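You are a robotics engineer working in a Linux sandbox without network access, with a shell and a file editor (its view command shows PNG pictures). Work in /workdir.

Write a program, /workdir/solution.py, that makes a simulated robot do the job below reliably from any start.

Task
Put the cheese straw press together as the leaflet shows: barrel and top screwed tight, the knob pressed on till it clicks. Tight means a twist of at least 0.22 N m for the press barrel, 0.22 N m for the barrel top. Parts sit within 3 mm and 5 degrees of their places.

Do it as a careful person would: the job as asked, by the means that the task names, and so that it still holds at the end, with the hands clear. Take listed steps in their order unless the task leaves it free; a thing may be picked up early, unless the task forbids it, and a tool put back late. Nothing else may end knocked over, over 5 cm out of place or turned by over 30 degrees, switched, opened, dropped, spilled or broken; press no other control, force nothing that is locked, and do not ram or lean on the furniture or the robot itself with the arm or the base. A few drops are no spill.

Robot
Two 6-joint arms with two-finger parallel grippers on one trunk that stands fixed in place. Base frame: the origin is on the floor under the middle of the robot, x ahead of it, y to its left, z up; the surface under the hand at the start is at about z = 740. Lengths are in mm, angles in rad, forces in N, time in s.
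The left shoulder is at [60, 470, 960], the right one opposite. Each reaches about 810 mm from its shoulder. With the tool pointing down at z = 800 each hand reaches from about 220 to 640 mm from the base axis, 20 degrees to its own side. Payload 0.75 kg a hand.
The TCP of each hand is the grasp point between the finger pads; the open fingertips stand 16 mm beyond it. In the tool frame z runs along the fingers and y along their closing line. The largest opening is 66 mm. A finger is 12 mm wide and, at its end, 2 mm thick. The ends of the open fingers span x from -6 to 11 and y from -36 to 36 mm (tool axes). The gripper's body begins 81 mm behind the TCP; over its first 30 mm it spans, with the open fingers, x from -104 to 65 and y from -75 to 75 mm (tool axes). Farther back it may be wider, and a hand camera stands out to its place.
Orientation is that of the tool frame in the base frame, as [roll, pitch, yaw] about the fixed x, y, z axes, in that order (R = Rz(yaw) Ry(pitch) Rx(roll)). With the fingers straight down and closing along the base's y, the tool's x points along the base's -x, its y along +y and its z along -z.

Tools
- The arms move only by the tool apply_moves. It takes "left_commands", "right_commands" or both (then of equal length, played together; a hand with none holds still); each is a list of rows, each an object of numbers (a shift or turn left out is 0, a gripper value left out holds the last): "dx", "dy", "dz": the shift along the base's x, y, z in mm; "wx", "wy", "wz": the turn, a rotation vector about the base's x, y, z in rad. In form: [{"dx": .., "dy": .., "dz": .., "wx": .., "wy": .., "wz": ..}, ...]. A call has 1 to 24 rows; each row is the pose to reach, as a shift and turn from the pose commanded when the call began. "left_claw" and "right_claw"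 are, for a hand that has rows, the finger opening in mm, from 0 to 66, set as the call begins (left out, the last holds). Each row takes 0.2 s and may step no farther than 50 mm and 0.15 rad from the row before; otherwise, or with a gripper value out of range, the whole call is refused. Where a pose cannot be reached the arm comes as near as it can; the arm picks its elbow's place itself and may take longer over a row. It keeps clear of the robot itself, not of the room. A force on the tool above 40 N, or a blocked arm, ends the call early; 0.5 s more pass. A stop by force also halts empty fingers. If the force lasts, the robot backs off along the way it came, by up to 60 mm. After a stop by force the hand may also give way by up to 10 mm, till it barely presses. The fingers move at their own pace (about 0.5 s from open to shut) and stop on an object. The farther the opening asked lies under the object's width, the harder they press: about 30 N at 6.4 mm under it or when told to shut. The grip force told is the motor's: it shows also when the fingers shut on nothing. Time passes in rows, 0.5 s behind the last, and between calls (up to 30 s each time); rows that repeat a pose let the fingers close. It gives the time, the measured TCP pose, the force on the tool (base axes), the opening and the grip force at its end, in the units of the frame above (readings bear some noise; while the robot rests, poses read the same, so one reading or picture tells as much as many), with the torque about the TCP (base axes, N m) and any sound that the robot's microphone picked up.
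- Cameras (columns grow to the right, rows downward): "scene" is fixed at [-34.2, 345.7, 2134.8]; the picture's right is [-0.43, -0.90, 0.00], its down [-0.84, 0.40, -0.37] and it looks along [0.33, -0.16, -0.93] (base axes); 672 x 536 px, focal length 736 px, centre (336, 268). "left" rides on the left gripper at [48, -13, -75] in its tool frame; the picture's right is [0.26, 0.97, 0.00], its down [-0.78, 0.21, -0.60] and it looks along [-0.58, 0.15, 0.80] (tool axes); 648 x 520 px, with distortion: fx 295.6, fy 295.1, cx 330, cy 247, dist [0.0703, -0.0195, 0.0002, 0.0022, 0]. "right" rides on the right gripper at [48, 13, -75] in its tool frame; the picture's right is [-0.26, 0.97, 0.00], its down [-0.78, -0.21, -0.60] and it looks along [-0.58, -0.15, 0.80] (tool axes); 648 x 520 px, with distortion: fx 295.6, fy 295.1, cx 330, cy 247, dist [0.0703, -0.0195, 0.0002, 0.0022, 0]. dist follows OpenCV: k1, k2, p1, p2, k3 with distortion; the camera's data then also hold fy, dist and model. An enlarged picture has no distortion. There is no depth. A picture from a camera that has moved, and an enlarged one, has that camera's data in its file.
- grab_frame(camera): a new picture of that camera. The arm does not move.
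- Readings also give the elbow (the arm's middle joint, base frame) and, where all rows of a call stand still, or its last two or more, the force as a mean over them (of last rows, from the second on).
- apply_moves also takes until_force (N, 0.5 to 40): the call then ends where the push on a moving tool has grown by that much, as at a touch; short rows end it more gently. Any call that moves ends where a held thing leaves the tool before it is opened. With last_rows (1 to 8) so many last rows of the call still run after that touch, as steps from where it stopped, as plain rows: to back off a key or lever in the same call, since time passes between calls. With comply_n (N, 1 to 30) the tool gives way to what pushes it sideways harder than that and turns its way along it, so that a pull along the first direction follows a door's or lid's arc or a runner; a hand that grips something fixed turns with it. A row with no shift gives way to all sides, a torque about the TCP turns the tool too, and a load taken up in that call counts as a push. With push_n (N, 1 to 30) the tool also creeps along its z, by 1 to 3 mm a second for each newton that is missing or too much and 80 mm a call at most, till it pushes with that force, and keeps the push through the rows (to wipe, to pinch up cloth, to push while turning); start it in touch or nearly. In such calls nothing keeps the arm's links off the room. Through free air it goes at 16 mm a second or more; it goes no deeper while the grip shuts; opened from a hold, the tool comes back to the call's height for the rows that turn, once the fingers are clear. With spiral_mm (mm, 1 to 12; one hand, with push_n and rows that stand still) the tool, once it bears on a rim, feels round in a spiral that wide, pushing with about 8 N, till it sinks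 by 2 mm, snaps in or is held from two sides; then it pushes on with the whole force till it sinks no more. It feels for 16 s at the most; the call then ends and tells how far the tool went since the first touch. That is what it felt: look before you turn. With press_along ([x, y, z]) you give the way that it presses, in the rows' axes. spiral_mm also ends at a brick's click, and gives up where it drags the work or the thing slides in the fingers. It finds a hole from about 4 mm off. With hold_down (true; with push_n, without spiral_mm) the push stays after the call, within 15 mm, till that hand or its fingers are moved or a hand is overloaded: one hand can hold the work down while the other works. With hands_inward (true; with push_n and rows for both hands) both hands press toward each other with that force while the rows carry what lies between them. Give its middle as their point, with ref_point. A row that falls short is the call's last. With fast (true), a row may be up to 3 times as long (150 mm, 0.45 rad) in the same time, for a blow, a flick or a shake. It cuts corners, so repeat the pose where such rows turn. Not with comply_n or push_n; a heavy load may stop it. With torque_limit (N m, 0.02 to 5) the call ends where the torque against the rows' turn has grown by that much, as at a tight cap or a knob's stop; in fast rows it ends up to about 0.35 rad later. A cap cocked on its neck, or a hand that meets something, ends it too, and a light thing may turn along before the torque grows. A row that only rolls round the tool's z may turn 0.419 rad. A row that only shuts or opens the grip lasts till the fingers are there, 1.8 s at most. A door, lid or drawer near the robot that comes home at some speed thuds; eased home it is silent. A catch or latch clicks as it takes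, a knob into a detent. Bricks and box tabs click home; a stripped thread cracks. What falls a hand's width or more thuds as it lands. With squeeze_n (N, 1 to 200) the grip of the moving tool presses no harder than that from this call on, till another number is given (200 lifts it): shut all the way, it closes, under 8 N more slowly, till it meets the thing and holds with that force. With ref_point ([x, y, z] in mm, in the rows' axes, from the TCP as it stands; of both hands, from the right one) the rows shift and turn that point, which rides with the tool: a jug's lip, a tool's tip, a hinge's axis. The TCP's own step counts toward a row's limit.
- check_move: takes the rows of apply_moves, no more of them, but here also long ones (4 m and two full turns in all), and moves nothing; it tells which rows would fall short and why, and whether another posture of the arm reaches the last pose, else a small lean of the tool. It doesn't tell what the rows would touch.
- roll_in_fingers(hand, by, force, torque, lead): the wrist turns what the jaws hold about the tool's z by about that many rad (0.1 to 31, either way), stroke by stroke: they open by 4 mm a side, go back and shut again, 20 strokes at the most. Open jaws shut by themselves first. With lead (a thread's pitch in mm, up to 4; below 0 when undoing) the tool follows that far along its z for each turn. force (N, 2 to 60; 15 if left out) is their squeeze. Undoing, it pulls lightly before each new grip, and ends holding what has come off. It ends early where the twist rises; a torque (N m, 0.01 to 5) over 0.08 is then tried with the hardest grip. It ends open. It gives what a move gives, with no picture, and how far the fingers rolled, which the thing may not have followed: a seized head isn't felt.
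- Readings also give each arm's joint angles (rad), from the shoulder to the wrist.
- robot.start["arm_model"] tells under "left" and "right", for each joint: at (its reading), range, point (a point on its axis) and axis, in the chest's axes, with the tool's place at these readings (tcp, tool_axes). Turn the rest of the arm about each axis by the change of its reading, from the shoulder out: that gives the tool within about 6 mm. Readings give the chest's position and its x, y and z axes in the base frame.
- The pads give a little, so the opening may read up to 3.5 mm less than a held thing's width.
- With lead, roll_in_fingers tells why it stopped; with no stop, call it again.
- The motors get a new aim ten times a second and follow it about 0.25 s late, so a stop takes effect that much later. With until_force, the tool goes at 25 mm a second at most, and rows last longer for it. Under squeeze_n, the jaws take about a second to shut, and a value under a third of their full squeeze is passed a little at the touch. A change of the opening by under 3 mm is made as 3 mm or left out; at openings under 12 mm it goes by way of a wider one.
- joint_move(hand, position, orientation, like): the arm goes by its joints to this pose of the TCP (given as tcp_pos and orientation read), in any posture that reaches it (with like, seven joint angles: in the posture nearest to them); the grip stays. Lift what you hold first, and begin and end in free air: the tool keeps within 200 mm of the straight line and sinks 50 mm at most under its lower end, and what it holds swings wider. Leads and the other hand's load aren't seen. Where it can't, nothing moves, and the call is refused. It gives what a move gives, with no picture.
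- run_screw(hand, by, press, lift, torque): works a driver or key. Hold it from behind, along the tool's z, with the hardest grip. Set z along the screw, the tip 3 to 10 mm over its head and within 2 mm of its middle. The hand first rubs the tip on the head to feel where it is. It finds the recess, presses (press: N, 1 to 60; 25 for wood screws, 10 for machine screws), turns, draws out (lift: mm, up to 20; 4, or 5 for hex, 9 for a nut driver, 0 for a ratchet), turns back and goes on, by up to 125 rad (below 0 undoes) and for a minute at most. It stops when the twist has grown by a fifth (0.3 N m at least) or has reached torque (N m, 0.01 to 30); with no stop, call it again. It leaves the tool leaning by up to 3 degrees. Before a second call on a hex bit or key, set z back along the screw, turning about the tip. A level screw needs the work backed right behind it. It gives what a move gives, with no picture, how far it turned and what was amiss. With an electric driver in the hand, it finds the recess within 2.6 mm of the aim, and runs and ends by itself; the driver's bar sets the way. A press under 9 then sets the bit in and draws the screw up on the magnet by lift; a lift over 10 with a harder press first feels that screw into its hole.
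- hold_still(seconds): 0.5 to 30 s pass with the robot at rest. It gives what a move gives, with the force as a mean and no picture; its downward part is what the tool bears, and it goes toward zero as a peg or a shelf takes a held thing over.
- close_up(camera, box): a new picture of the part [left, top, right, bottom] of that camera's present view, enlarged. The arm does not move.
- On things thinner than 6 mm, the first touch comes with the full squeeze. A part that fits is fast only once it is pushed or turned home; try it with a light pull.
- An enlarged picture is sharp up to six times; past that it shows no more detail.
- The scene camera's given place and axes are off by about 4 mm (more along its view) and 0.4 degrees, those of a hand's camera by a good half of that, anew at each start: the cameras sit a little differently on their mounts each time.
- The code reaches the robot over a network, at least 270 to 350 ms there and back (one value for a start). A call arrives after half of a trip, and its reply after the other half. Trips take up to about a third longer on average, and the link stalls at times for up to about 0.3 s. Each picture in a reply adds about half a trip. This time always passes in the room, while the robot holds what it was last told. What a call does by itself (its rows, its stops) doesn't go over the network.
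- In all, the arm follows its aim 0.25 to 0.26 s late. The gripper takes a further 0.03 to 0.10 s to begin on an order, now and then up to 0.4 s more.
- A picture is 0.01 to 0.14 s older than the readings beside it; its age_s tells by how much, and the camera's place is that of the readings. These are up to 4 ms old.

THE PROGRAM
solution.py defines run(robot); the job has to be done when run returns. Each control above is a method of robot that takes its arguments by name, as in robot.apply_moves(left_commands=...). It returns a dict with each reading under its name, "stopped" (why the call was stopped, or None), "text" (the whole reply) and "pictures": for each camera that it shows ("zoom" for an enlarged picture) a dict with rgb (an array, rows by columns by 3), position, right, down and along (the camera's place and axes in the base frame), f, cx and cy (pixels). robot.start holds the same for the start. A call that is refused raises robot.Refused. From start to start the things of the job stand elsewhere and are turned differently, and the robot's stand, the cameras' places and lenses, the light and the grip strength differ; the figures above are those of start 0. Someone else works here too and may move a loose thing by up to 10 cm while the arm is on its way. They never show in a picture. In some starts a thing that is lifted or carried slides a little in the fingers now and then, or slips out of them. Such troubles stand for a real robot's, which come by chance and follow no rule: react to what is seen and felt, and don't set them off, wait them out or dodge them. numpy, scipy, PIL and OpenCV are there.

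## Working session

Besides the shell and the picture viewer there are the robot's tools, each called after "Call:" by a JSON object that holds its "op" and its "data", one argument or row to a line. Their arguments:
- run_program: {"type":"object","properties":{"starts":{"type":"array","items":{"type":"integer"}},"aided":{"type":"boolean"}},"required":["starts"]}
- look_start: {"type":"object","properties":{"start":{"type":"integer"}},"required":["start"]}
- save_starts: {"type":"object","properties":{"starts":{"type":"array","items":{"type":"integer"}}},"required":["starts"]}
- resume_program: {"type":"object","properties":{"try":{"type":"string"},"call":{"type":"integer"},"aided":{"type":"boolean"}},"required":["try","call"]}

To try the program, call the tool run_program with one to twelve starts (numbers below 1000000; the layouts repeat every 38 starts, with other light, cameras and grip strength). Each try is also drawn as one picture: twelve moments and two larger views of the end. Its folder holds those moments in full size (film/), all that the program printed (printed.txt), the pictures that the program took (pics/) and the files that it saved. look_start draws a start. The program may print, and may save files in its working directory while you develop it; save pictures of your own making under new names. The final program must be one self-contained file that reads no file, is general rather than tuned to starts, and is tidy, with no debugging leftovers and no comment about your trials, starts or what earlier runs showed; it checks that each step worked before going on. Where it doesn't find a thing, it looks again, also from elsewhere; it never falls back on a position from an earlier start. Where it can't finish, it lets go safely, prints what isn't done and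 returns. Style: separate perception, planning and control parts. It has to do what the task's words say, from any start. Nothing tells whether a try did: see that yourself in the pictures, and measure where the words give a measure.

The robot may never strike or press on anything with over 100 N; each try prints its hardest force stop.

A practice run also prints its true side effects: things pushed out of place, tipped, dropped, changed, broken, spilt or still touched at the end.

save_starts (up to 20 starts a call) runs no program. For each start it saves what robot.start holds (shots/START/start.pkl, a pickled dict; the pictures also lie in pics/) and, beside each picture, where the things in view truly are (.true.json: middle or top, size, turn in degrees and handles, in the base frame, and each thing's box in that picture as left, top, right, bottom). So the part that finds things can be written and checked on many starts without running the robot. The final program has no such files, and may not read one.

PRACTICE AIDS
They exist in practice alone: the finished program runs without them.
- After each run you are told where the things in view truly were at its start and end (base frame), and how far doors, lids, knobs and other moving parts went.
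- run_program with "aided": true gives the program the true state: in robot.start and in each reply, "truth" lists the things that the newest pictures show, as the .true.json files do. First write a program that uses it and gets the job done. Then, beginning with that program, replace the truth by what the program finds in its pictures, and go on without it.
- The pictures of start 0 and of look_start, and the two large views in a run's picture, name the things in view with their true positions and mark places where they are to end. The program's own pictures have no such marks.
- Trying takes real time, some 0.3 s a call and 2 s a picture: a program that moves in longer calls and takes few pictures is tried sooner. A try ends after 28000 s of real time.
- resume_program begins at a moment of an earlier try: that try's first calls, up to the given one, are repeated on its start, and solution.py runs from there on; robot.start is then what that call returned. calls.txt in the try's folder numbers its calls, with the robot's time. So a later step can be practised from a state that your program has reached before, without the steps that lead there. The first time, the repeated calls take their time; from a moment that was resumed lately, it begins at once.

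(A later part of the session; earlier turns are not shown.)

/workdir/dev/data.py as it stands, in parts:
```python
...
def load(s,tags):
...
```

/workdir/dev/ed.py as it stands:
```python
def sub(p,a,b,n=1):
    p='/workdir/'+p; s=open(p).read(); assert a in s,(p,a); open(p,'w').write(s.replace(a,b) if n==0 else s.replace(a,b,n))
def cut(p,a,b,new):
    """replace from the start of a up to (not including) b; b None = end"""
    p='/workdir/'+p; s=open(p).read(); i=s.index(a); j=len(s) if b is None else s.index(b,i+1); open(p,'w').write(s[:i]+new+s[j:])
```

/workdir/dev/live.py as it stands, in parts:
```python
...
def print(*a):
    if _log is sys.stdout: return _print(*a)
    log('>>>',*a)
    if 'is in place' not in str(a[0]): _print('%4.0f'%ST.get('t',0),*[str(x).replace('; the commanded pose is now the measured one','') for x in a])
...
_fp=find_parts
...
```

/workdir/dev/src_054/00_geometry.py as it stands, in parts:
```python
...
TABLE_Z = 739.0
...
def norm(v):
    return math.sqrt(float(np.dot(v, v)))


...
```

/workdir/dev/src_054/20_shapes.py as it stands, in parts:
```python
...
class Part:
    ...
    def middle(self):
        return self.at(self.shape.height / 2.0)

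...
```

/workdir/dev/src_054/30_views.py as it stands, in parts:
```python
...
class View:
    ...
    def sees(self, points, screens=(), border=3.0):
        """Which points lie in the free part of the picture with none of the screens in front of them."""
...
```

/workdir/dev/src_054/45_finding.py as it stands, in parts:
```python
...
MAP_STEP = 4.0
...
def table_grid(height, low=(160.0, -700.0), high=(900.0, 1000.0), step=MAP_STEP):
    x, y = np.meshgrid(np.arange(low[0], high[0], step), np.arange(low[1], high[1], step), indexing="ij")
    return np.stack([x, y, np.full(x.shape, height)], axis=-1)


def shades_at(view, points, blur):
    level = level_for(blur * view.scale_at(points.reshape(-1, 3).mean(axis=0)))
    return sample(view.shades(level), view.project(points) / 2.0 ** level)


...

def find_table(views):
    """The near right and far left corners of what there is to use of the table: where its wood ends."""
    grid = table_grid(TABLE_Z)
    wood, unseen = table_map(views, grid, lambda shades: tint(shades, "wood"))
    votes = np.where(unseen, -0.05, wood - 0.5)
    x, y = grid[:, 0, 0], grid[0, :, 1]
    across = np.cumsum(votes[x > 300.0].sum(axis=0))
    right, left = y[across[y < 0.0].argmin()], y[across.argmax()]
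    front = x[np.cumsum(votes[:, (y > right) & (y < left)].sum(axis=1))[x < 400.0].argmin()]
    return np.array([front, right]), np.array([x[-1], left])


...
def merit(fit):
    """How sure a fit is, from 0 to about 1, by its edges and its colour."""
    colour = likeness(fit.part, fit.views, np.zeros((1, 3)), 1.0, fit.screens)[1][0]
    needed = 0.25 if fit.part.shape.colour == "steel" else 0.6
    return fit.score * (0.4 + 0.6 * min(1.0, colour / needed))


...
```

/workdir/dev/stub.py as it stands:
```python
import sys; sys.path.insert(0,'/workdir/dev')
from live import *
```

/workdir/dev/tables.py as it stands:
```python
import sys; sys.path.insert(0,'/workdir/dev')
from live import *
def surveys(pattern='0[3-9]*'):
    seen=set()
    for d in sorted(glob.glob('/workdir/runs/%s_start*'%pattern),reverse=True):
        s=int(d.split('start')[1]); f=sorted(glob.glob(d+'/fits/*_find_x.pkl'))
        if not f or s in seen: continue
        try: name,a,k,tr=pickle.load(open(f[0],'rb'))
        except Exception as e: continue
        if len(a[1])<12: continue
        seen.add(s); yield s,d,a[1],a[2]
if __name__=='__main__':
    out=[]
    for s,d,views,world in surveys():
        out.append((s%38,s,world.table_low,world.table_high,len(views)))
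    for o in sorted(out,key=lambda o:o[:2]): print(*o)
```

View /tmp/s.png

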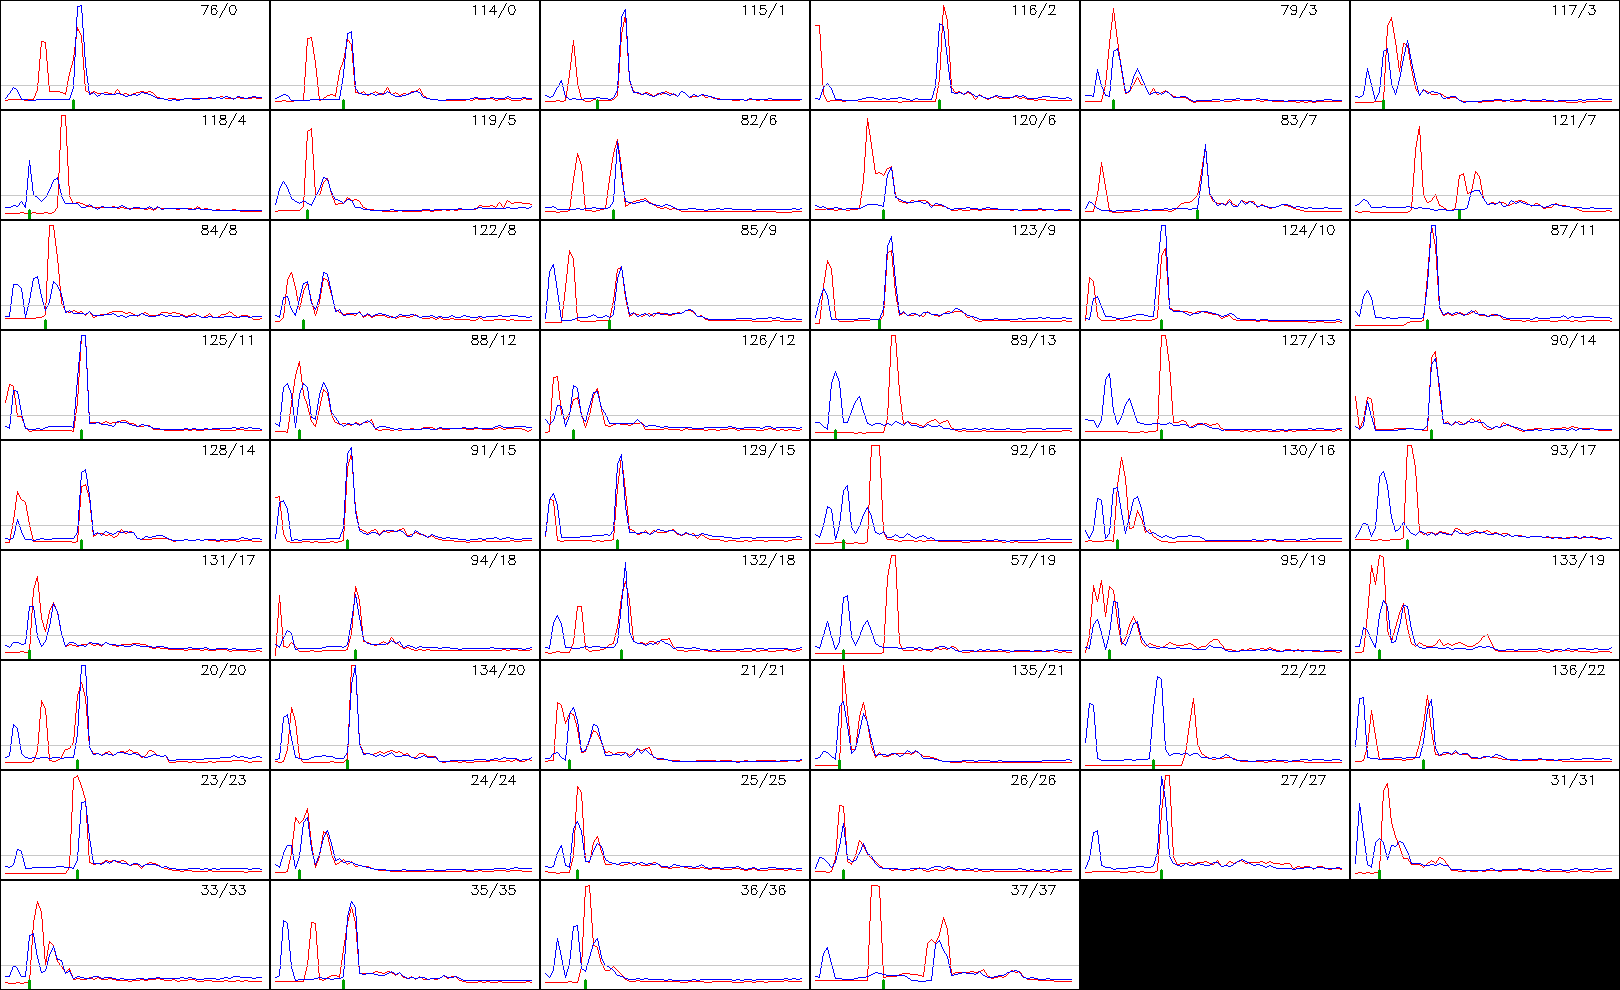

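```bash
cd /workdir; cat > dev/tables4.py <<'E'
import sys,warnings; sys.path.insert(0,'/workdir/dev')
warnings.simplefilter('ignore')
from tables import *
def profile(views,world,half,blur,pc):
    grid=table_grid(TABLE_Z,(160.,world.table_low[1]+20),(400.,world.table_high[1]-20),2.0)[:,::3]
    tot=np.zeros(grid.shape[:2]); n=np.zeros(grid.shape[:2]); dx=np.array([half,0,0])
    for v in views:
        if v.camera=='scene': continue
        seen=v.sees(grid+dx)&v.sees(grid-dx)
        if not seen.any(): continue
        d=shades_at(v,grid+dx,blur)-shades_at(v,grid-dx,blur)
        tot[seen]+=np.linalg.norm(d,axis=-1)[seen]; n+=seen
    return grid[:,0,0],np.nanpercentile(np.where(n>0,tot/np.maximum(n,1),np.nan),pc,axis=1),(n>0).sum(1)*6
rows=[]
cfg=[(5,1,35),(3,1,35),(4,1,25),(4,1,50),(7,1,35)]
for s,d,views,world in surveys():
    r=[]
    for c in cfg:
        x,p,cov=profile(views,world,*c)
        true={2:285,7:285,37:285}.get(s%38) or (235 if s%38 in (0,1,6,9,10,11,14,15,18,20,22,23,27,35) else 185)
        r.append((p[np.abs(x-true)<8].max(),np.nanmax(p[x>max(true+14,222)]),cov.min()))
    rows.append((s,r))
a=np.array([r for s,r in rows])
for i,c in enumerate(cfg): print(c,'edge min',np.sort(a[:,i,0])[:4].round(3).tolist(),'grain max',np.sort(a[:,i,1])[-4:].round(3).tolist(),'ratio',np.sort(a[:,i,0]/a[:,i,1])[:4].round(2).tolist(),'cov',a[:,i,2].min())
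E
python dev/tables4.py
```

```text
(5, 1, 35) edge min [0.087, 0.129, 0.182, 0.24] grain max [0.081, 0.081, 0.081, 0.083] ratio [1.1, 1.85, 2.53, 3.26] cov 264.0
(3, 1, 35) edge min [0.069, 0.102, 0.108, 0.144] grain max [0.065, 0.067, 0.067, 0.075] ratio [1.23, 1.44, 1.72, 2.57] cov 276.0
(4, 1, 25) edge min [0.064, 0.104, 0.108, 0.142] grain max [0.062, 0.063, 0.064, 0.065] ratio [1.19, 1.65, 2.32, 2.46] cov 276.0
(4, 1, 50) edge min [0.095, 0.151, 0.242, 0.252] grain max [0.095, 0.096, 0.097, 0.109] ratio [1.02, 1.65, 2.79, 3.0] cov 276.0
(7, 1, 35) edge min [0.107, 0.143, 0.25, 0.253] grain max [0.084, 0.085, 0.085, 0.093] ratio [1.14, 2.44, 2.97, 3.47] cov 252.0
```

```bash
cd /workdir; cat > dev/tables5.py <<'E'
import sys,warnings; sys.path.insert(0,'/workdir/dev')
warnings.simplefilter('ignore')
from tables import *
def profile(views,world,offs,pc,mode):
    grid=table_grid(TABLE_Z,(160.,world.table_low[1]+20),(400.,world.table_high[1]-20),4.0)[:,::2]
    st=[]
    for v in views:
        if v.camera=='scene': continue
        dx=np.array([1.,0,0])
        seen=v.sees(grid+dx*max(offs))&v.sees(grid-dx*max(offs))
        if not seen.any(): continue
        d=np.mean([shades_at(v,grid+dx*o,1.5)-shades_at(v,grid-dx*o,1.5) for o in offs],axis=0)
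        st.append(np.where(seen,np.linalg.norm(d,axis=-1),np.nan))
    m=(np.nanmean if mode=='mean' else np.nanmax)(st,axis=0)
    return grid[:,0,0],np.nanpercentile(m,pc,axis=1)
rows=[]
cfg=[((7,),35,'mean'),((7,),35,'max'),((4,8,12),35,'mean'),((4,8,12),35,'max'),((4,8,12,16,20),35,'mean'),((4,8,12,16,20),35,'max'),((4,8,12,16,20),50,'max')]
for s,d,views,world in surveys():
    r=[]
    for c in cfg:
        x,p=profile(views,world,*c)
        true={2:285,7:285,37:285}.get(s%38) or (235 if s%38 in (0,1,6,9,10,11,14,15,18,20,22,23,27,35) else 185)
        r.append((p[np.abs(x-true)<8].max() if true>200 else 9,np.nanmax(p[x>max(true+max(c[0])+6,236)])))
    rows.append((s,r))
a=np.array([r for s,r in rows]); S=np.array([s for s,r in rows])
for i,c in enumerate(cfg): print(c,'edge min',np.sort(a[:,i,0])[:4].round(3).tolist(),S[np.argsort(a[:,i,0])[:3]],'grain max',np.sort(a[:,i,1])[-4:].round(3).tolist(),S[np.argsort(a[:,i,1])[-3:]])
E
python dev/tables5.py
```

```text
((7,), 35, 'mean') edge min [0.147, 0.297, 0.313, 0.322] [121  85  37] grain max [0.076, 0.077, 0.08, 0.081] [ 88  93 126]
((7,), 35, 'max') edge min [0.147, 0.297, 0.317, 0.326] [121  85  37] grain max [0.077, 0.079, 0.08, 0.081] [ 88  93 126]
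((4, 8, 12), 35, 'mean') edge min [0.118, 0.228, 0.288, 0.296] [121  37  85] grain max [0.053, 0.053, 0.056, 0.071] [27 83 93]
((4, 8, 12), 35, 'max') edge min [0.118, 0.228, 0.288, 0.305] [121  37  85] grain max [0.061, 0.062, 0.063, 0.071] [116  83  93]
((4, 8, 12, 16, 20), 35, 'mean') edge min [0.131, 0.239, 0.279, 0.316] [121  37  85] grain max [0.053, 0.053, 0.059, 0.077] [ 83 119  93]
((4, 8, 12, 16, 20), 35, 'max') edge min [0.131, 0.239, 0.279, 0.32] [121  37  85] grain max [0.059, 0.062, 0.068, 0.077] [116  83  93]
((4, 8, 12, 16, 20), 50, 'max') edge min [0.15, 0.288, 0.317, 0.333] [121  85  37] grain max [0.087, 0.094, 0.096, 0.102] [83 79 93]
```

```bash
cd /workdir; python - <<'E'
import sys; sys.path.insert(0,'dev')
from ed import sub
sub('src/45_finding.py','''def find_table(views):
    """The near right and far left corners of what there is to use of the table: where its wood ends."""
''','''def farthest_edge(views, right, left):
    """How far ahead the last sharp line lies that the hands see right across the table; it shows against any floor."""
    grid, half = table_grid(TABLE_Z, (160.0, right + 20.0), (400.0, left - 20.0)), np.array([7.0, 0.0, 0.0])
    step = np.zeros(grid.shape[:2])
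    for view in views:
        if view.camera != "scene":
            change = np.linalg.norm(shades_at(view, grid + half, 1.5) - shades_at(view, grid - half, 1.5), axis=-1)
            step = np.maximum(step, change * (view.sees(grid + half) & view.sees(grid - half)))
    lines = np.sum(step > 0.11, axis=1) > 0.65 * np.maximum(np.sum(step > 0.0, axis=1), 200.0 / MAP_STEP)
    return grid[lines, 0, 0].max(initial=0.0) - half[0]


def find_table(views):
    """The near right and far left corners of what there is to use of the table: where its wood ends."""
''')
sub('src/45_finding.py','return np.array([front, right]), np.array','return np.array([max(front, farthest_edge(views, right, left)), right]), np.array')
E
grep -n "def level_for" -A4 src/*.py
cat > dev/tables6.py <<'E'
import sys; sys.path.insert(0,'/workdir/dev')
from tables import *
out=[]
for s,d,views,world in surveys():
    t=time.process_time(); lo,hi=find_table(views); out.append((s%38,s,world.table_low[0],lo[0],time.process_time()-t))
print(' '.join('%d/%d:%.0f>%.0f'%o[:4] for o in sorted(out)), max(o[4] for o in out))
E
python dev/tables6.py
```

```text
src/40_outline.py:24:def level_for(pixels):
src/40_outline.py-25-    """The halving of a picture after which so many pixels have become about one."""
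src/40_outline.py-26-    return int(np.clip(round(math.log2(max(pixels, 1.0))), 0, 4))
src/40_outline.py-27-
src/40_outline.py-28-
0/76:228>233 0/114:228>233 1/115:212>237 2/116:284>289 3/79:188>213 3/117:188>213 4/118:184>209 5/119:192>209 6/82:228>229 6/120:228>233 7/83:272>277 7/121:264>277 8/84:200>209 8/122:188>209 9/85:224>233 9/123:224>233 10/124:236>237 11/87:232>237 11/125:236>237 12/88:184>213 12/126:188>213 13/89:180>201 13/127:236>236 14/90:236>237 14/128:236>237 15/91:232>233 15/129:232>233 16/92:188>213 16/130:192>213 17/93:212>212 17/131:184>209 18/94:240>240 18/132:236>237 19/57:188>209 19/95:184>209 19/133:184>209 20/20:232>237 20/134:232>237 21/21:184>209 21/135:184>209 22/22:228>233 22/136:228>229 23/23:232>237 24/24:184>209 25/25:192>213 26/26:188>209 27/27:236>237 31/31:184>205 33/33:184>209 35/35:228>237 36/36:200>213 37/37:228>285 0.21199178900000004
```

```bash
cd /workdir; cat > dev/tables7.py <<'E'
import sys; sys.path.insert(0,'/workdir/dev')
from tables import *
import live
k=int(sys.argv[1])
for i,(s,d,views,world) in enumerate(surveys()):
    if i%2!=k: continue
    old=world.table_low.copy(); lo,hi=find_table(views)
    if lo[0]-old[0]<10: continue
    res=[]
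    for low in (old,lo):
        world.table_low=low
        for p in world.parts.values(): p.frame=None
        res.append(live._fp(list(world.parts),views,world,None))
    a,b=res
    diff=[(n,n in a and round(merit(a[n]),2),n in b and round(merit(b[n]),2)) for n in world.parts if (n in a)!=(n in b) or (n in a and norm(a[n].part.middle-b[n].part.middle)>3)]
    print(s,old[0],lo[0],len(a),len(b),'minx %.0f'%min(f.part.middle[0] for f in a.values()),diff,flush=True)
E
(OMP_NUM_THREADS=1 timeout 550 python dev/tables7.py 0 > /tmp/a0.txt 2>&1 & OMP_NUM_THREADS=1 timeout 550 python dev/tables7.py 1 > /tmp/a1.txt 2>&1; wait); cat /tmp/a0.txt /tmp/a1.txt
```

```text
Traceback (most recent call last):
  File "/workdir/dev/tables7.py", line 16, in <module>
    print(s,old[0],lo[0],len(a),len(b),'minx %.0f'%min(f.part.middle[0] for f in a.values()),diff,flush=True)
    ~~~~~^^^^^^^^^^^^^^^^^^^^^^^^^^^^^^^^^^^^^^^^^^^^^^^^^^^^^^^^^^^^^^^^^^^^^^^^^^^^^^^^^^^^^^^^^^^^^^^^^^^^
TypeError: print() got an unexpected keyword argument 'flush'
Traceback (most recent call last):
  File "/workdir/dev/tables7.py", line 16, in <module>
    print(s,old[0],lo[0],len(a),len(b),'minx %.0f'%min(f.part.middle[0] for f in a.values()),diff,flush=True)
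    ~~~~~^^^^^^^^^^^^^^^^^^^^^^^^^^^^^^^^^^^^^^^^^^^^^^^^^^^^^^^^^^^^^^^^^^^^^^^^^^^^^^^^^^^^^^^^^^^^^^^^^^^^
TypeError: print() got an unexpected keyword argument 'flush'
```

```bash
cd /workdir; sed -i 's/,flush=True)/); sys.stdout.flush()/' dev/tables7.py; (OMP_NUM_THREADS=1 timeout 550 python dev/tables7.py 0 > /tmp/a0.txt 2>&1 & OMP_NUM_THREADS=1 timeout 550 python dev/tables7.py 1 > /tmp/a1.txt 2>&1; wait); cat /tmp/a0.txt /tmp/a1.txt
```

```text
37 228.0 285.0 8 8 minx 356 []
31 184.0 205.0 8 8 minx 273 []
130 192.0 213.0 8 8 minx 311 []
126 188.0 213.0 8 8 minx 325 []
121 264.0 277.0 8 8 minx 338 []
119 192.0 209.0 8 8 minx 290 []
117 188.0 213.0 8 8 minx 295 []
26 188.0 209.0 8 8 minx 323 []
24 184.0 209.0 8 8 minx 300 []
115 212.0 237.0 8 8 minx 312 []
92 188.0 213.0 8 8 minx 311 []
89 180.0 201.0 8 8 minx 326 [('plunger', np.float64(0.49), np.float64(0.5))]
36 200.0 213.0 8 8 minx 234 []
33 184.0 209.0 8 8 minx 280 []
135 184.0 209.0 8 8 minx 301 []
133 184.0 209.0 8 8 minx 310 []
131 184.0 209.0 8 8 minx 291 []
122 188.0 209.0 8 8 minx 314 []
118 184.0 209.0 8 8 minx 295 []
25 192.0 213.0 8 8 minx 324 []
21 184.0 209.0 8 8 minx 302 []
95 184.0 209.0 8 8 minx 310 []
88 184.0 213.0 8 8 minx 324 []
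79 188.0 213.0 8 8 minx 296 []
57 188.0 209.0 8 8 minx 310 []
```

```bash
cd /workdir; cp dev/stub.py solution.py; cat runs/054_start31/printed.txt; cat dev/lg.sh
```

```text
The ring is in place.
The die is in place.
The barrel is tight at 0.44 N m.
The barrel is in place.
Trouble with the plunger: the plunger does not stay where it is seen.
Trouble with the plunger: the plunger does not stay where it is seen.
The plunger is in place.
The yoke is in place.
The top is tight at 0.34 N m.
The top is in place.
The collar is in place.
The knob is in place.
The press is put together.
#!/bin/bash
# lg.sh RUN START from to [regex-to-drop]
awk -v a=${3:-0} -v b=${4:-99999} '$1>=a && $1<=b' /workdir/runs/$1_start$2/log.txt | grep -Ev "${5:-line_up|twist .* -> -?0\.0}" | sed -E 's/ +/ /g; s/\[ /[/g; s/ 0\.[0-9]s$//' | cut -c1-${W:-150}
```

Call:
{"op": "run_program", "data": {
  "starts": [75,69,113],
  "aided": true
}}

```text
start 75: the program ran to its end; ended at 1320 s after 607 calls; force stops 0; side effects: none; picture: runs/059_start75/film.png
truly, at the start (base frame, mm): press foot ring middle [534.0, 140.0, 758.0], turned -60.0 degrees; star die middle [514.0, 377.0, 756.0], turned -71.0 degrees; plunger middle [354.0, -194.0, 832.0], turned -128.0 degrees; finger yoke middle [386.0, 175.0, 745.0], turned -52.0 degrees; stop collar middle [591.0, -247.0, 759.0], turned -85.0 degrees; press barrel middle [615.0, 545.0, 805.0], turned -94.0 degrees; barrel top middle [431.0, 17.0, 748.0], turned 50.0 degrees; palm knob middle [586.0, -111.0, 765.0], turned 41.0 degrees; maple board middle [468.0, -156.0, 745.0], turned -90.0 degrees
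truly, at the end (base frame, mm): press foot ring middle [343.0, 103.0, 758.0], turned -154.0 degrees; star die middle [342.0, 104.0, 759.0], turned 171.0 degrees; finger yoke middle [343.0, 103.0, 858.0], turned 136.0 degrees; stop collar middle [343.0, 103.0, 889.0], turned 136.0 degrees; press barrel middle [343.0, 103.0, 820.0], turned 123.0 degrees; barrel top middle [343.0, 103.0, 871.0], turned 9.0 degrees; palm knob middle [343.0, 103.0, 923.0], turned 21.0 degrees; maple board middle [503.0, 437.0, 745.0], turned -91.0 degrees
 617 The barrel is tight at 0.39 N m.
1071 The top is tight at 0.36 N m.
1315 The press is put together.
1320 cpu 45 calls 607 MB 246

start 69: the program ran to its end; ended at 1195 s after 559 calls; force stops 0; side effects: none; picture: runs/059_start69/film.png
truly, at the start (base frame, mm): press foot ring middle [395.0, 115.0, 758.0], turned -92.0 degrees; star die middle [525.0, 259.0, 752.0], turned -169.0 degrees; plunger middle [644.0, -107.0, 753.0], turned 72.0 degrees; finger yoke middle [308.0, 305.0, 755.0], turned 55.0 degrees; stop collar middle [277.0, 33.0, 749.0], turned -105.0 degrees; press barrel middle [435.0, 223.0, 795.0], turned -97.0 degrees; barrel top middle [530.0, -14.0, 754.0], turned -51.0 degrees; palm knob middle [460.0, -168.0, 765.0], turned 180.0 degrees; maple board middle [388.0, -177.0, 745.0], turned -80.0 degrees; maple board middle [403.0, 407.0, 745.0], turned -92.0 degrees; leaflet middle [715.0, 127.0, 873.0], turned -95.0 degrees
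truly, at the end (base frame, mm): press foot ring middle [382.0, 130.0, 758.0], turned -174.0 degrees; star die middle [382.0, 131.0, 759.0], turned 28.0 degrees; plunger middle [382.0, 130.0, 837.0], turned -135.0 degrees; finger yoke middle [382.0, 130.0, 858.0], turned 156.0 degrees; stop collar middle [382.0, 130.0, 889.0], turned -87.0 degrees; press barrel middle [382.0, 130.0, 820.0], turned 162.0 degrees; barrel top middle [382.0, 130.0, 871.0], turned -147.0 degrees; palm knob middle [382.0, 130.0, 923.0], turned -110.0 degrees; maple board middle [403.0, 407.0, 745.0], turned -92.0 degrees
 560 The barrel is tight at 0.37 N m.
1044 The top is tight at 0.39 N m.
1189 The press is put together.
1195 cpu 38 calls 559 MB 235

start 113: the program ran to its end; ended at 1324 s after 606 calls; force stops 0; side effects: none; picture: runs/059_start113/film.png
truly, at the start (base frame, mm): press foot ring middle [534.0, 140.0, 758.0], turned -60.0 degrees; star die middle [514.0, 377.0, 756.0], turned -71.0 degrees; plunger middle [354.0, -194.0, 832.0], turned -128.0 degrees; finger yoke middle [386.0, 175.0, 745.0], turned -52.0 degrees; stop collar middle [590.0, -247.0, 759.0], turned -85.0 degrees; press barrel middle [615.0, 545.0, 805.0], turned -94.0 degrees; barrel top middle [431.0, 17.0, 748.0], turned 50.0 degrees; palm knob middle [586.0, -111.0, 765.0], turned 41.0 degrees; maple board middle [468.0, -156.0, 745.0], turned -90.0 degrees
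truly, at the end (base frame, mm): press foot ring middle [347.0, 93.0, 758.0], turned 159.0 degrees; star die middle [347.0, 93.0, 759.0], turned 126.0 degrees; finger yoke middle [347.0, 93.0, 858.0], turned 145.0 degrees; stop collar middle [347.0, 93.0, 889.0], turned -12.0 degrees; press barrel middle [347.0, 93.0, 820.0], turned 76.0 degrees; barrel top middle [347.0, 93.0, 871.0], turned 27.0 degrees; palm knob middle [347.0, 93.0, 923.0], turned 52.0 degrees; maple board middle [503.0, 437.0, 745.0], turned -91.0 degrees
 626 The barrel is tight at 0.45 N m.
1044 The top is tight at 0.33 N m.
1318 The press is put together.
1324 cpu 47 calls 606 MB 241
```

```bash
cd /workdir; cp dev/built_054.py solution.py; for s in 75 69 113; do stat -c '%y %n' runs/059_start$s/solution.py runs/059_start$s/film.png runs/059_start$s/fits/0[0-9][0-9]_find_x.pkl; done; uptime; ps aux --sort=-%cpu | head -5 | cut -c1-150; W=190 dev/lg.sh 059 69 560 800 | head -70
```

```text
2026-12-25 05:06:22.130322521 +0000 runs/059_start75/solution.py
1970-01-01 00:00:00.000000000 +0000 runs/059_start75/film.png
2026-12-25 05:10:32.146331659 +0000 runs/059_start75/fits/080_find_x.pkl
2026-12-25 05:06:22.521002257 +0000 runs/059_start69/solution.py
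1970-01-01 00:00:00.000000000 +0000 runs/059_start69/film.png
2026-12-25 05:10:20.290331225 +0000 runs/059_start69/fits/078_find_x.pkl
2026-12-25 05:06:22.329980009 +0000 runs/059_start113/solution.py
1970-01-01 00:00:00.000000000 +0000 runs/059_start113/film.png
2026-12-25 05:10:32.406331668 +0000 runs/059_start113/fits/081_find_x.pkl
 05:41:53 up 19:30,  0 users,  load average: 0.21, 0.09, 0.10
USER       PID %CPU %MEM    VSZ   RSS TTY      STAT START   TIME COMMAND
root         1  0.5  0.3  67276 15032 ?        S<Ll Dec24   6:49 /process_api --firecracker-init --addr 0.0.0.0:2024 --max-ws-buffer-size 32768 --bloc
root     14702  0.2  0.0      0     0 ?        I    04:46   0:09 [kdamond.0]
root     15254  0.0  0.0      0     0 ?        I    05:38   0:00 [kworker/1:1-virtio_vsock]
 560 #255 tighten_barrel 0.3736787429215694 [379.5 133.4 739.5] ring [384.0, 126.0, 782.0] -174.0 rel -24.0 tilt 1
 560 #255 >>> The barrel is tight at 0.37 N m.
 562 #256 joint_move right [0.4 0.3 0. 1.8 0. 0.2 -0. ]
 576 #261 fit_upright ring 0.39/0.36 [380.1 133.3 739.3] err [-3.9 5.3 -0.7] tilt 0.0/0
 576 #261 fit_upright barrel 0.67/0.67 [380.1 132.9 763.8] err [-4. 5.1 -1.2] tilt 0.2/0
 576 #261 fit_upright barrel 0.32/0.32 [379. 135.2 770.8] err [-5.1 7.3 5.8] tilt 0.1/0
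 576 #261 fit_on_axis barrel 0.68/0.68 [380. 133. 763.6] err [-4. 5.1 -1.4] tilt 0.1/0
 576 #261 >>> The barrel is in place.
 576 #261 plan_fitting_grasp plunger None
 576 #261 plan_moving_grasp plunger None
 576 #261 plan_moving_grasp plunger None
 576 #261 plan_any_grasp plunger right 3.4 [2. 6. 0.] [0.7 0.9 0.9 -0.3 1.1 0.9]
 589 #265 refit plunger 0.77/0.77 [564.7 -94.5 761.3] err [2.1 9.1 -0.8] tilt 96.4/96
 589 #265 plan_any_grasp plunger right 2.2 [2. 6. 0.] [0.7 1. 0.8 -0.2 1.2 0.9]
 599 #270 still plunger True 0.66 [-0. 0.1 -0.1]
 602 #271 advance right z 770 [-0.6 -0.3 -0.1] [] F [-8.3 -6.4 1.5] Mz -0.04 op 56.1
 604 #272 grip right True 38.8 40.2 N 33.1
 606 #273 lay_down
 606 #274 fit_held plunger 0.72/0.72 [564.6 -96.2 804.1] err [2.1 10.3 -0.7] tilt 96.1/96
 606 #274 hold right [-0.4 1.3 5.5] lean 114.1
 612 #276 fit_held plunger 0.72/0.72 [577.7 -316.6 804.8] err [4.6 6. -0. ] tilt 96.2/96
 612 #276 hold right [-0.5 1.4 5.3] lean 114.6
 618 #279 advance right z 789 [0.1 -0.6 -0.4] [] F [-0.9 -0.2 1. ] Mz -0.04 op 38.8
 620 #280 advance right z 778 [-0.7 -0.7 -1.7] [] F [-7.9 -2.9 1.2] Mz 0.01 op 38.8
 622 #281 advance right z 769 [-0.7 -1.1 0.5] [1.5] F [2.6 1.8 12. ] Mz -0.04 op 38.8
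 626 #283 plan_fitting_grasp plunger None
 626 #283 plan_moving_grasp plunger right 1.7 [1.2 60. 0. ] [-0. 0.5 1.6 0.5 0.9 1.6]
 629 #285 refit plunger 0.64/0.64 [578.4 -317.9 761.3] err [5.4 5.8 -1.2] tilt 96.6/96
 629 #285 plan_moving_grasp plunger right 0.9 [1.2 60. 0. ] [-0. 0.6 1.6 0.6 0.9 1.6]
 636 #289 still plunger True 0.58 [0. 0.3 -0.1]
 639 #290 advance right z 761 [2. -0.6 0.9] [] F [-5.7 0.2 1.6] Mz 0.00 op 25.7
 641 #291 grip right True 8.7 10.0 N 33.3
 643 #292 stand
 643 #293 fit_held plunger 0.60/0.60 [579.4 -317.4 804.6] err [5.3 6.9 -1.6] tilt 96.4/96
 643 #293 hold right [-1.9 1.5 60.5] lean 71.1
 649 #294 joint_move right [1. 0.2 0. 2. 0. -0.2 -0. ]
 653 #297 fit_held plunger 0.60/0.60 [337.4 26.1 783.3] err [-1.8 5. 2.3] tilt 0.8/0
 653 #297 hold right [-0.9 1.5 60.5] lean 70.5
 657 #299 advance right z 825 [1. -0.1 -0.1] [] F [-1.3 -3.3 2.6] Mz 0.03 op 8.7
 659 #300 advance right z 814 [1. -0.7 -0.4] [] F [-1.9 -3.9 2.3] Mz 0.06 op 8.7
 661 #301 advance right z 805 [0.1 1.1 3. ] [1.5] F [-2.4 -4. 5.3] Mz 0.00 op 8.7
 663 #302 advance right z 805 [1. 1.9 3. ] [4.] F [-3.1 -3.9 7.3] Mz 0.05 op 8.7
 666 #304 plan_fitting_grasp plunger left 1.3 [0. 130. 0.] [1. 0.6 1. -0.1 1.4 -0. ]
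 669 #305 joint_move right [0.2 0.1 0. 2.1 -0. 0.2 0. ]
 680 #309 refit plunger 0.78/0.78 [339.3 27. 739.3] err [-1.7 4.2 -0.7] tilt 0.1/0
 680 #309 plan_fitting_grasp plunger left 0.1 [0. 130. 0.] [1.1 0.6 1. -0.1 1.4 -0. ]
 683 #311 still plunger True 0.73 [0.3 -0.3 0.2]
 686 #312 advance left z 878 [-0.5 -0.2 -0.6] [] F [0.5 -1.2 1.9] Mz 0.00 op 26.0
 688 #313 grip left True 8.7 10.0 N 33.2
 694 #316 fit_held plunger 0.79/0.79 [427.1 178.9 894.6] err [-5.2 6.2 0.6] tilt 0.3/0
 694 #316 hold left [-0.4 -0.4 127.7] lean 0.2
 694 #317 fit_upright barrel 0.69/0.69 [380. 132.6 763.4] err [-4.1 4.6 -1.6] tilt 0.0/0
 702 #320 advance left z 1003 [0.3 -0.1 -0.5] [] F [0.8 -0.7 1.3] Mz -0.02 op 8.7
 704 #321 advance left z 973 [0.2 -0.2 -0.1] [] F [0.1 -0.6 1.7] Mz -0.02 op 8.7
 706 #322 advance left z 943 [-0. 0.1 -0.1] [] F [0.7 -0.6 1.3] Mz 0.00 op 8.7
 709 #323 advance left z 913 [0. -0.1 -0.3] [] F [1. -0.5 1.6] Mz 0.00 op 8.7
 711 #324 advance left z 892 [0.6 0. 0.6] [2.] F [1.4 -0.2 10.8] Mz 0.01 op 8.7
 716 #328 fit_upright barrel 0.65/0.65 [379.9 132.9 763.9] err [-4.2 4.9 -1.1] tilt 0.0/0
 716 #328 fit_upright barrel 0.66/0.66 [379.9 132.9 763.8] err [-4.2 4.9 -1.2] tilt 0.1/0
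 716 #328 fit_on_axis plunger 0.83/0.46 [380.2 133.3 755.1] err [-3.9 5.3 0.1] tilt 0.1/0
 716 #328 >>> The plunger is in place.
 716 #328 plan_fitting_grasp yoke left 1.3 [0. 9.5 0. ] [0.6 0.1 2.3 -0.1 0.7 -1.6]
 721 #330 refit yoke 0.65/0.65 [300.7 309.4 749.5] err [-7.4 4.4 -0.5] tilt 0.5/0
 721 #330 plan_fitting_grasp yoke left 0.7 [0. 9.5 0. ] [0.7 0.1 2.3 -0.1 0.7 -1.6]
 726 #333 still yoke True 0.70 [0.1 -0.3 -0.2]
 729 #334 advance left z 768 [-0.5 0.1 -0.8] [] F [0.3 -1. 2.1] Mz 0.08 op 65.7
 731 #335 grip left True 58.9 59.8 N 32.8
 738 #338 fit_held yoke 0.67/0.67 [405.9 192.9 938.6] err [-5.1 5.9 -0.4] tilt 0.1/0
 738 #338 hold left [0.3 0.6 8.3] lean 0.3
 738 #339 fit_upright barrel 0.62/0.62 [379.8 133. 763.5] err [-4.2 5.1 -1.5] tilt 0.1/0
```

```bash
cd /workdir; python - <<'E'
import re,glob,os
L=[l.split() for l in open('runs/054_start31/calls.txt')]
print(len(L), L[-1])
print(' '.join('%s:%s'%(l[0],{'apply_moves':'m','close_up':'z','grab_frame':'f'}.get(l[3],l[3])) for l in L[250:440]))
print(' '.join(sorted(os.path.basename(p)[:-4] for p in glob.glob('runs/054_start31/pics/*.png'))))
E
```

```text
626 ['626', '1424.9', 's', 'apply_moves']
251:m 252:hold_still 253:hold_still 254:m 255:m 256:z 257:m 258:m 259:m 260:m 261:m 262:m 263:m 264:joint_move 265:m 266:m 267:m 268:z 269:m 270:m 271:m 272:z 273:m 274:z 275:m 276:m 277:m 278:z 279:m 280:z 281:m 282:m 283:m 284:m 285:m 286:m 287:m 288:m 289:m 290:z 291:m 292:z 293:m 294:m 295:z 296:m 297:m 298:m 299:z 300:m 301:joint_move 302:m 303:z 304:m 305:m 306:m 307:m 308:m 309:m 310:m 311:m 312:joint_move 313:m 314:m 315:z 316:m 317:z 318:m 319:z 320:m 321:z 322:m 323:z 324:m 325:z 326:m 327:z 328:hold_still 329:m 330:m 331:m 332:z 333:m 334:z 335:m 336:z 337:m 338:z 339:m 340:z 341:m 342:z 343:m 344:z 345:hold_still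 346:m 347:m 348:m 349:z 350:m 351:z 352:m 353:z 354:m 355:f 356:m 357:m 358:m 359:m 360:z 361:m 362:m 363:m 364:z 365:m 366:z 367:m 368:m 369:m 370:m 371:m 372:m 373:m 374:m 375:z 376:m 377:z 378:m 379:m 380:m 381:m 382:z 383:z 384:m 385:m 386:m 387:m 388:m 389:m 390:m 391:m 392:m 393:m 394:m 395:m 396:m 397:z 398:m 399:z 400:m 401:z 402:m 403:m 404:m 405:m 406:z 407:z 408:m 409:m 410:m 411:m 412:m 413:m 414:m 415:z 416:m 417:z 418:m 419:m 420:m 421:z 422:m 423:m 424:m 425:z 426:m 427:z 428:m 429:m 430:m 431:m 432:m 433:m 434:m 435:m 436:z 437:m 438:m 439:z 440:m
000_left 000_right 000_scene 004_scene 005_zoom 009_left 013_left 017_left 020_left 022_left 026_left 029_left 033_left 036_left 038_left 044_right 047_right 051_right 055_right 058_right 062_right 065_right 069_right 071_right 074_right 078_zoom 079_zoom 080_zoom 081_zoom 082_zoom 083_zoom 084_zoom 085_zoom 088_right 090_right 092_right 096_left 098_left 101_left 103_left 106_zoom 108_zoom 110_zoom 114_zoom 120_zoom 121_zoom 128_zoom 131_zoom 133_zoom 139_zoom 140_zoom 148_zoom 164_zoom 181_zoom 214_zoom 259_zoom 273_zoom 274_zoom 298_zoom 311_zoom 316_zoom 318_zoom 322_zoom 324_zoom 335_zoom 337_zoom 340_zoom 344_zoom 349_zoom 361_zoom 363_zoom 366_zoom 368_zoom 370_zoom 372_zoom 374_zoom 380_zoom 382_zoom 384_zoom 386_zoom 388_zoom 390_zoom 392_zoom 398_zoom 400_zoom 402_zoom 404_left 410_zoom 414_zoom 416_zoom 425_zoom 427_zoom 432_zoom 433_zoom 448_zoom 450_zoom 452_zoom 457_zoom 458_zoom 467_zoom 469_zoom 473_zoom 477_zoom 479_zoom 489_zoom 492_zoom 497_zoom 498_zoom 506_zoom 529_zoom 545_zoom 573_zoom 604_zoom 612_zoom 614_zoom 616_zoom 621_zoom 622_zoom 631_zoom 634_zoom 639_zoom 643_zoom 645_zoom 658_zoom 660_zoom 665_zoom 666_zoom 675_zoom 684_zoom
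```

```bash
cd /workdir; python - <<'E'
import cv2, numpy as np, json
d='runs/054_start31/pics/'
names=['349_zoom','361_zoom','363_zoom','366_zoom','368_zoom','370_zoom','372_zoom','374_zoom','380_zoom','382_zoom','384_zoom','386_zoom','392_zoom','398_zoom','400_zoom','402_zoom','404_left','410_zoom','414_zoom','416_zoom']
ims=[]
for n in names:
    im=cv2.imread(d+n+'.png'); im=cv2.resize(im,(320,257)); j=json.load(open(d+n+'.json')); print(n,j['position'],j['along'])
    cv2.putText(im,n,(5,20),0,0.6,(0,255,255),2); ims.append(im)
cv2.imwrite('/tmp/s.png',np.vstack([np.hstack(ims[i:i+5]) for i in range(0,20,5)]))
E
```

```text
349_zoom [428.6, 4.2, 805.4] [0.6899, 0.6102, 0.3895]
361_zoom [451.3, 23.5, 1012.8] [0.3713, 0.5108, -0.7754]
363_zoom [455.3, 18.8, 970.8] [0.3773, 0.4907, -0.7855]
366_zoom [468.2, 16.0, 1004.8] [0.2227, 0.572, -0.7895]
368_zoom [469.5, 11.9, 976.7] [0.2351, 0.5562, -0.7971]
370_zoom [476.4, 16.4, 1030.1] [0.0871, 0.582, -0.8085]
372_zoom [480.1, 10.8, 956.3] [0.0804, 0.597, -0.7982]
374_zoom [477.3, 15.6, 1031.4] [0.0993, 0.571, -0.815]
380_zoom [337.2, 155.1, 1043.1] [0.5283, -0.3779, -0.7603]
382_zoom [411.2, 113.4, 1001.0] [0.6915, -0.4918, -0.5291]
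384_zoom [463.0, 17.5, 1014.5] [0.2271, 0.5786, -0.7835]
386_zoom [468.8, 11.1, 971.6] [0.2413, 0.5531, -0.7974]
392_zoom [476.9, 14.7, 1023.4] [0.0918, 0.5823, -0.8078]
398_zoom [337.2, 154.9, 1039.7] [0.5298, -0.3788, -0.7588]
400_zoom [410.8, 113.8, 1000.6] [0.6914, -0.4883, -0.5326]
402_zoom [465.1, 17.7, 1015.2] [0.2263, 0.5748, -0.7864]
404_left [387.7, 145.3, 1067.1] [0.5929, -0.3176, -0.74]
410_zoom [464.3, 16.7, 976.7] [0.2413, 0.5647, -0.7892]
414_zoom [464.2, 17.2, 988.7] [0.2372, 0.5707, -0.7861]
416_zoom [441.4, 220.8, 991.0] [0.6099, -0.1973, -0.7674]
```

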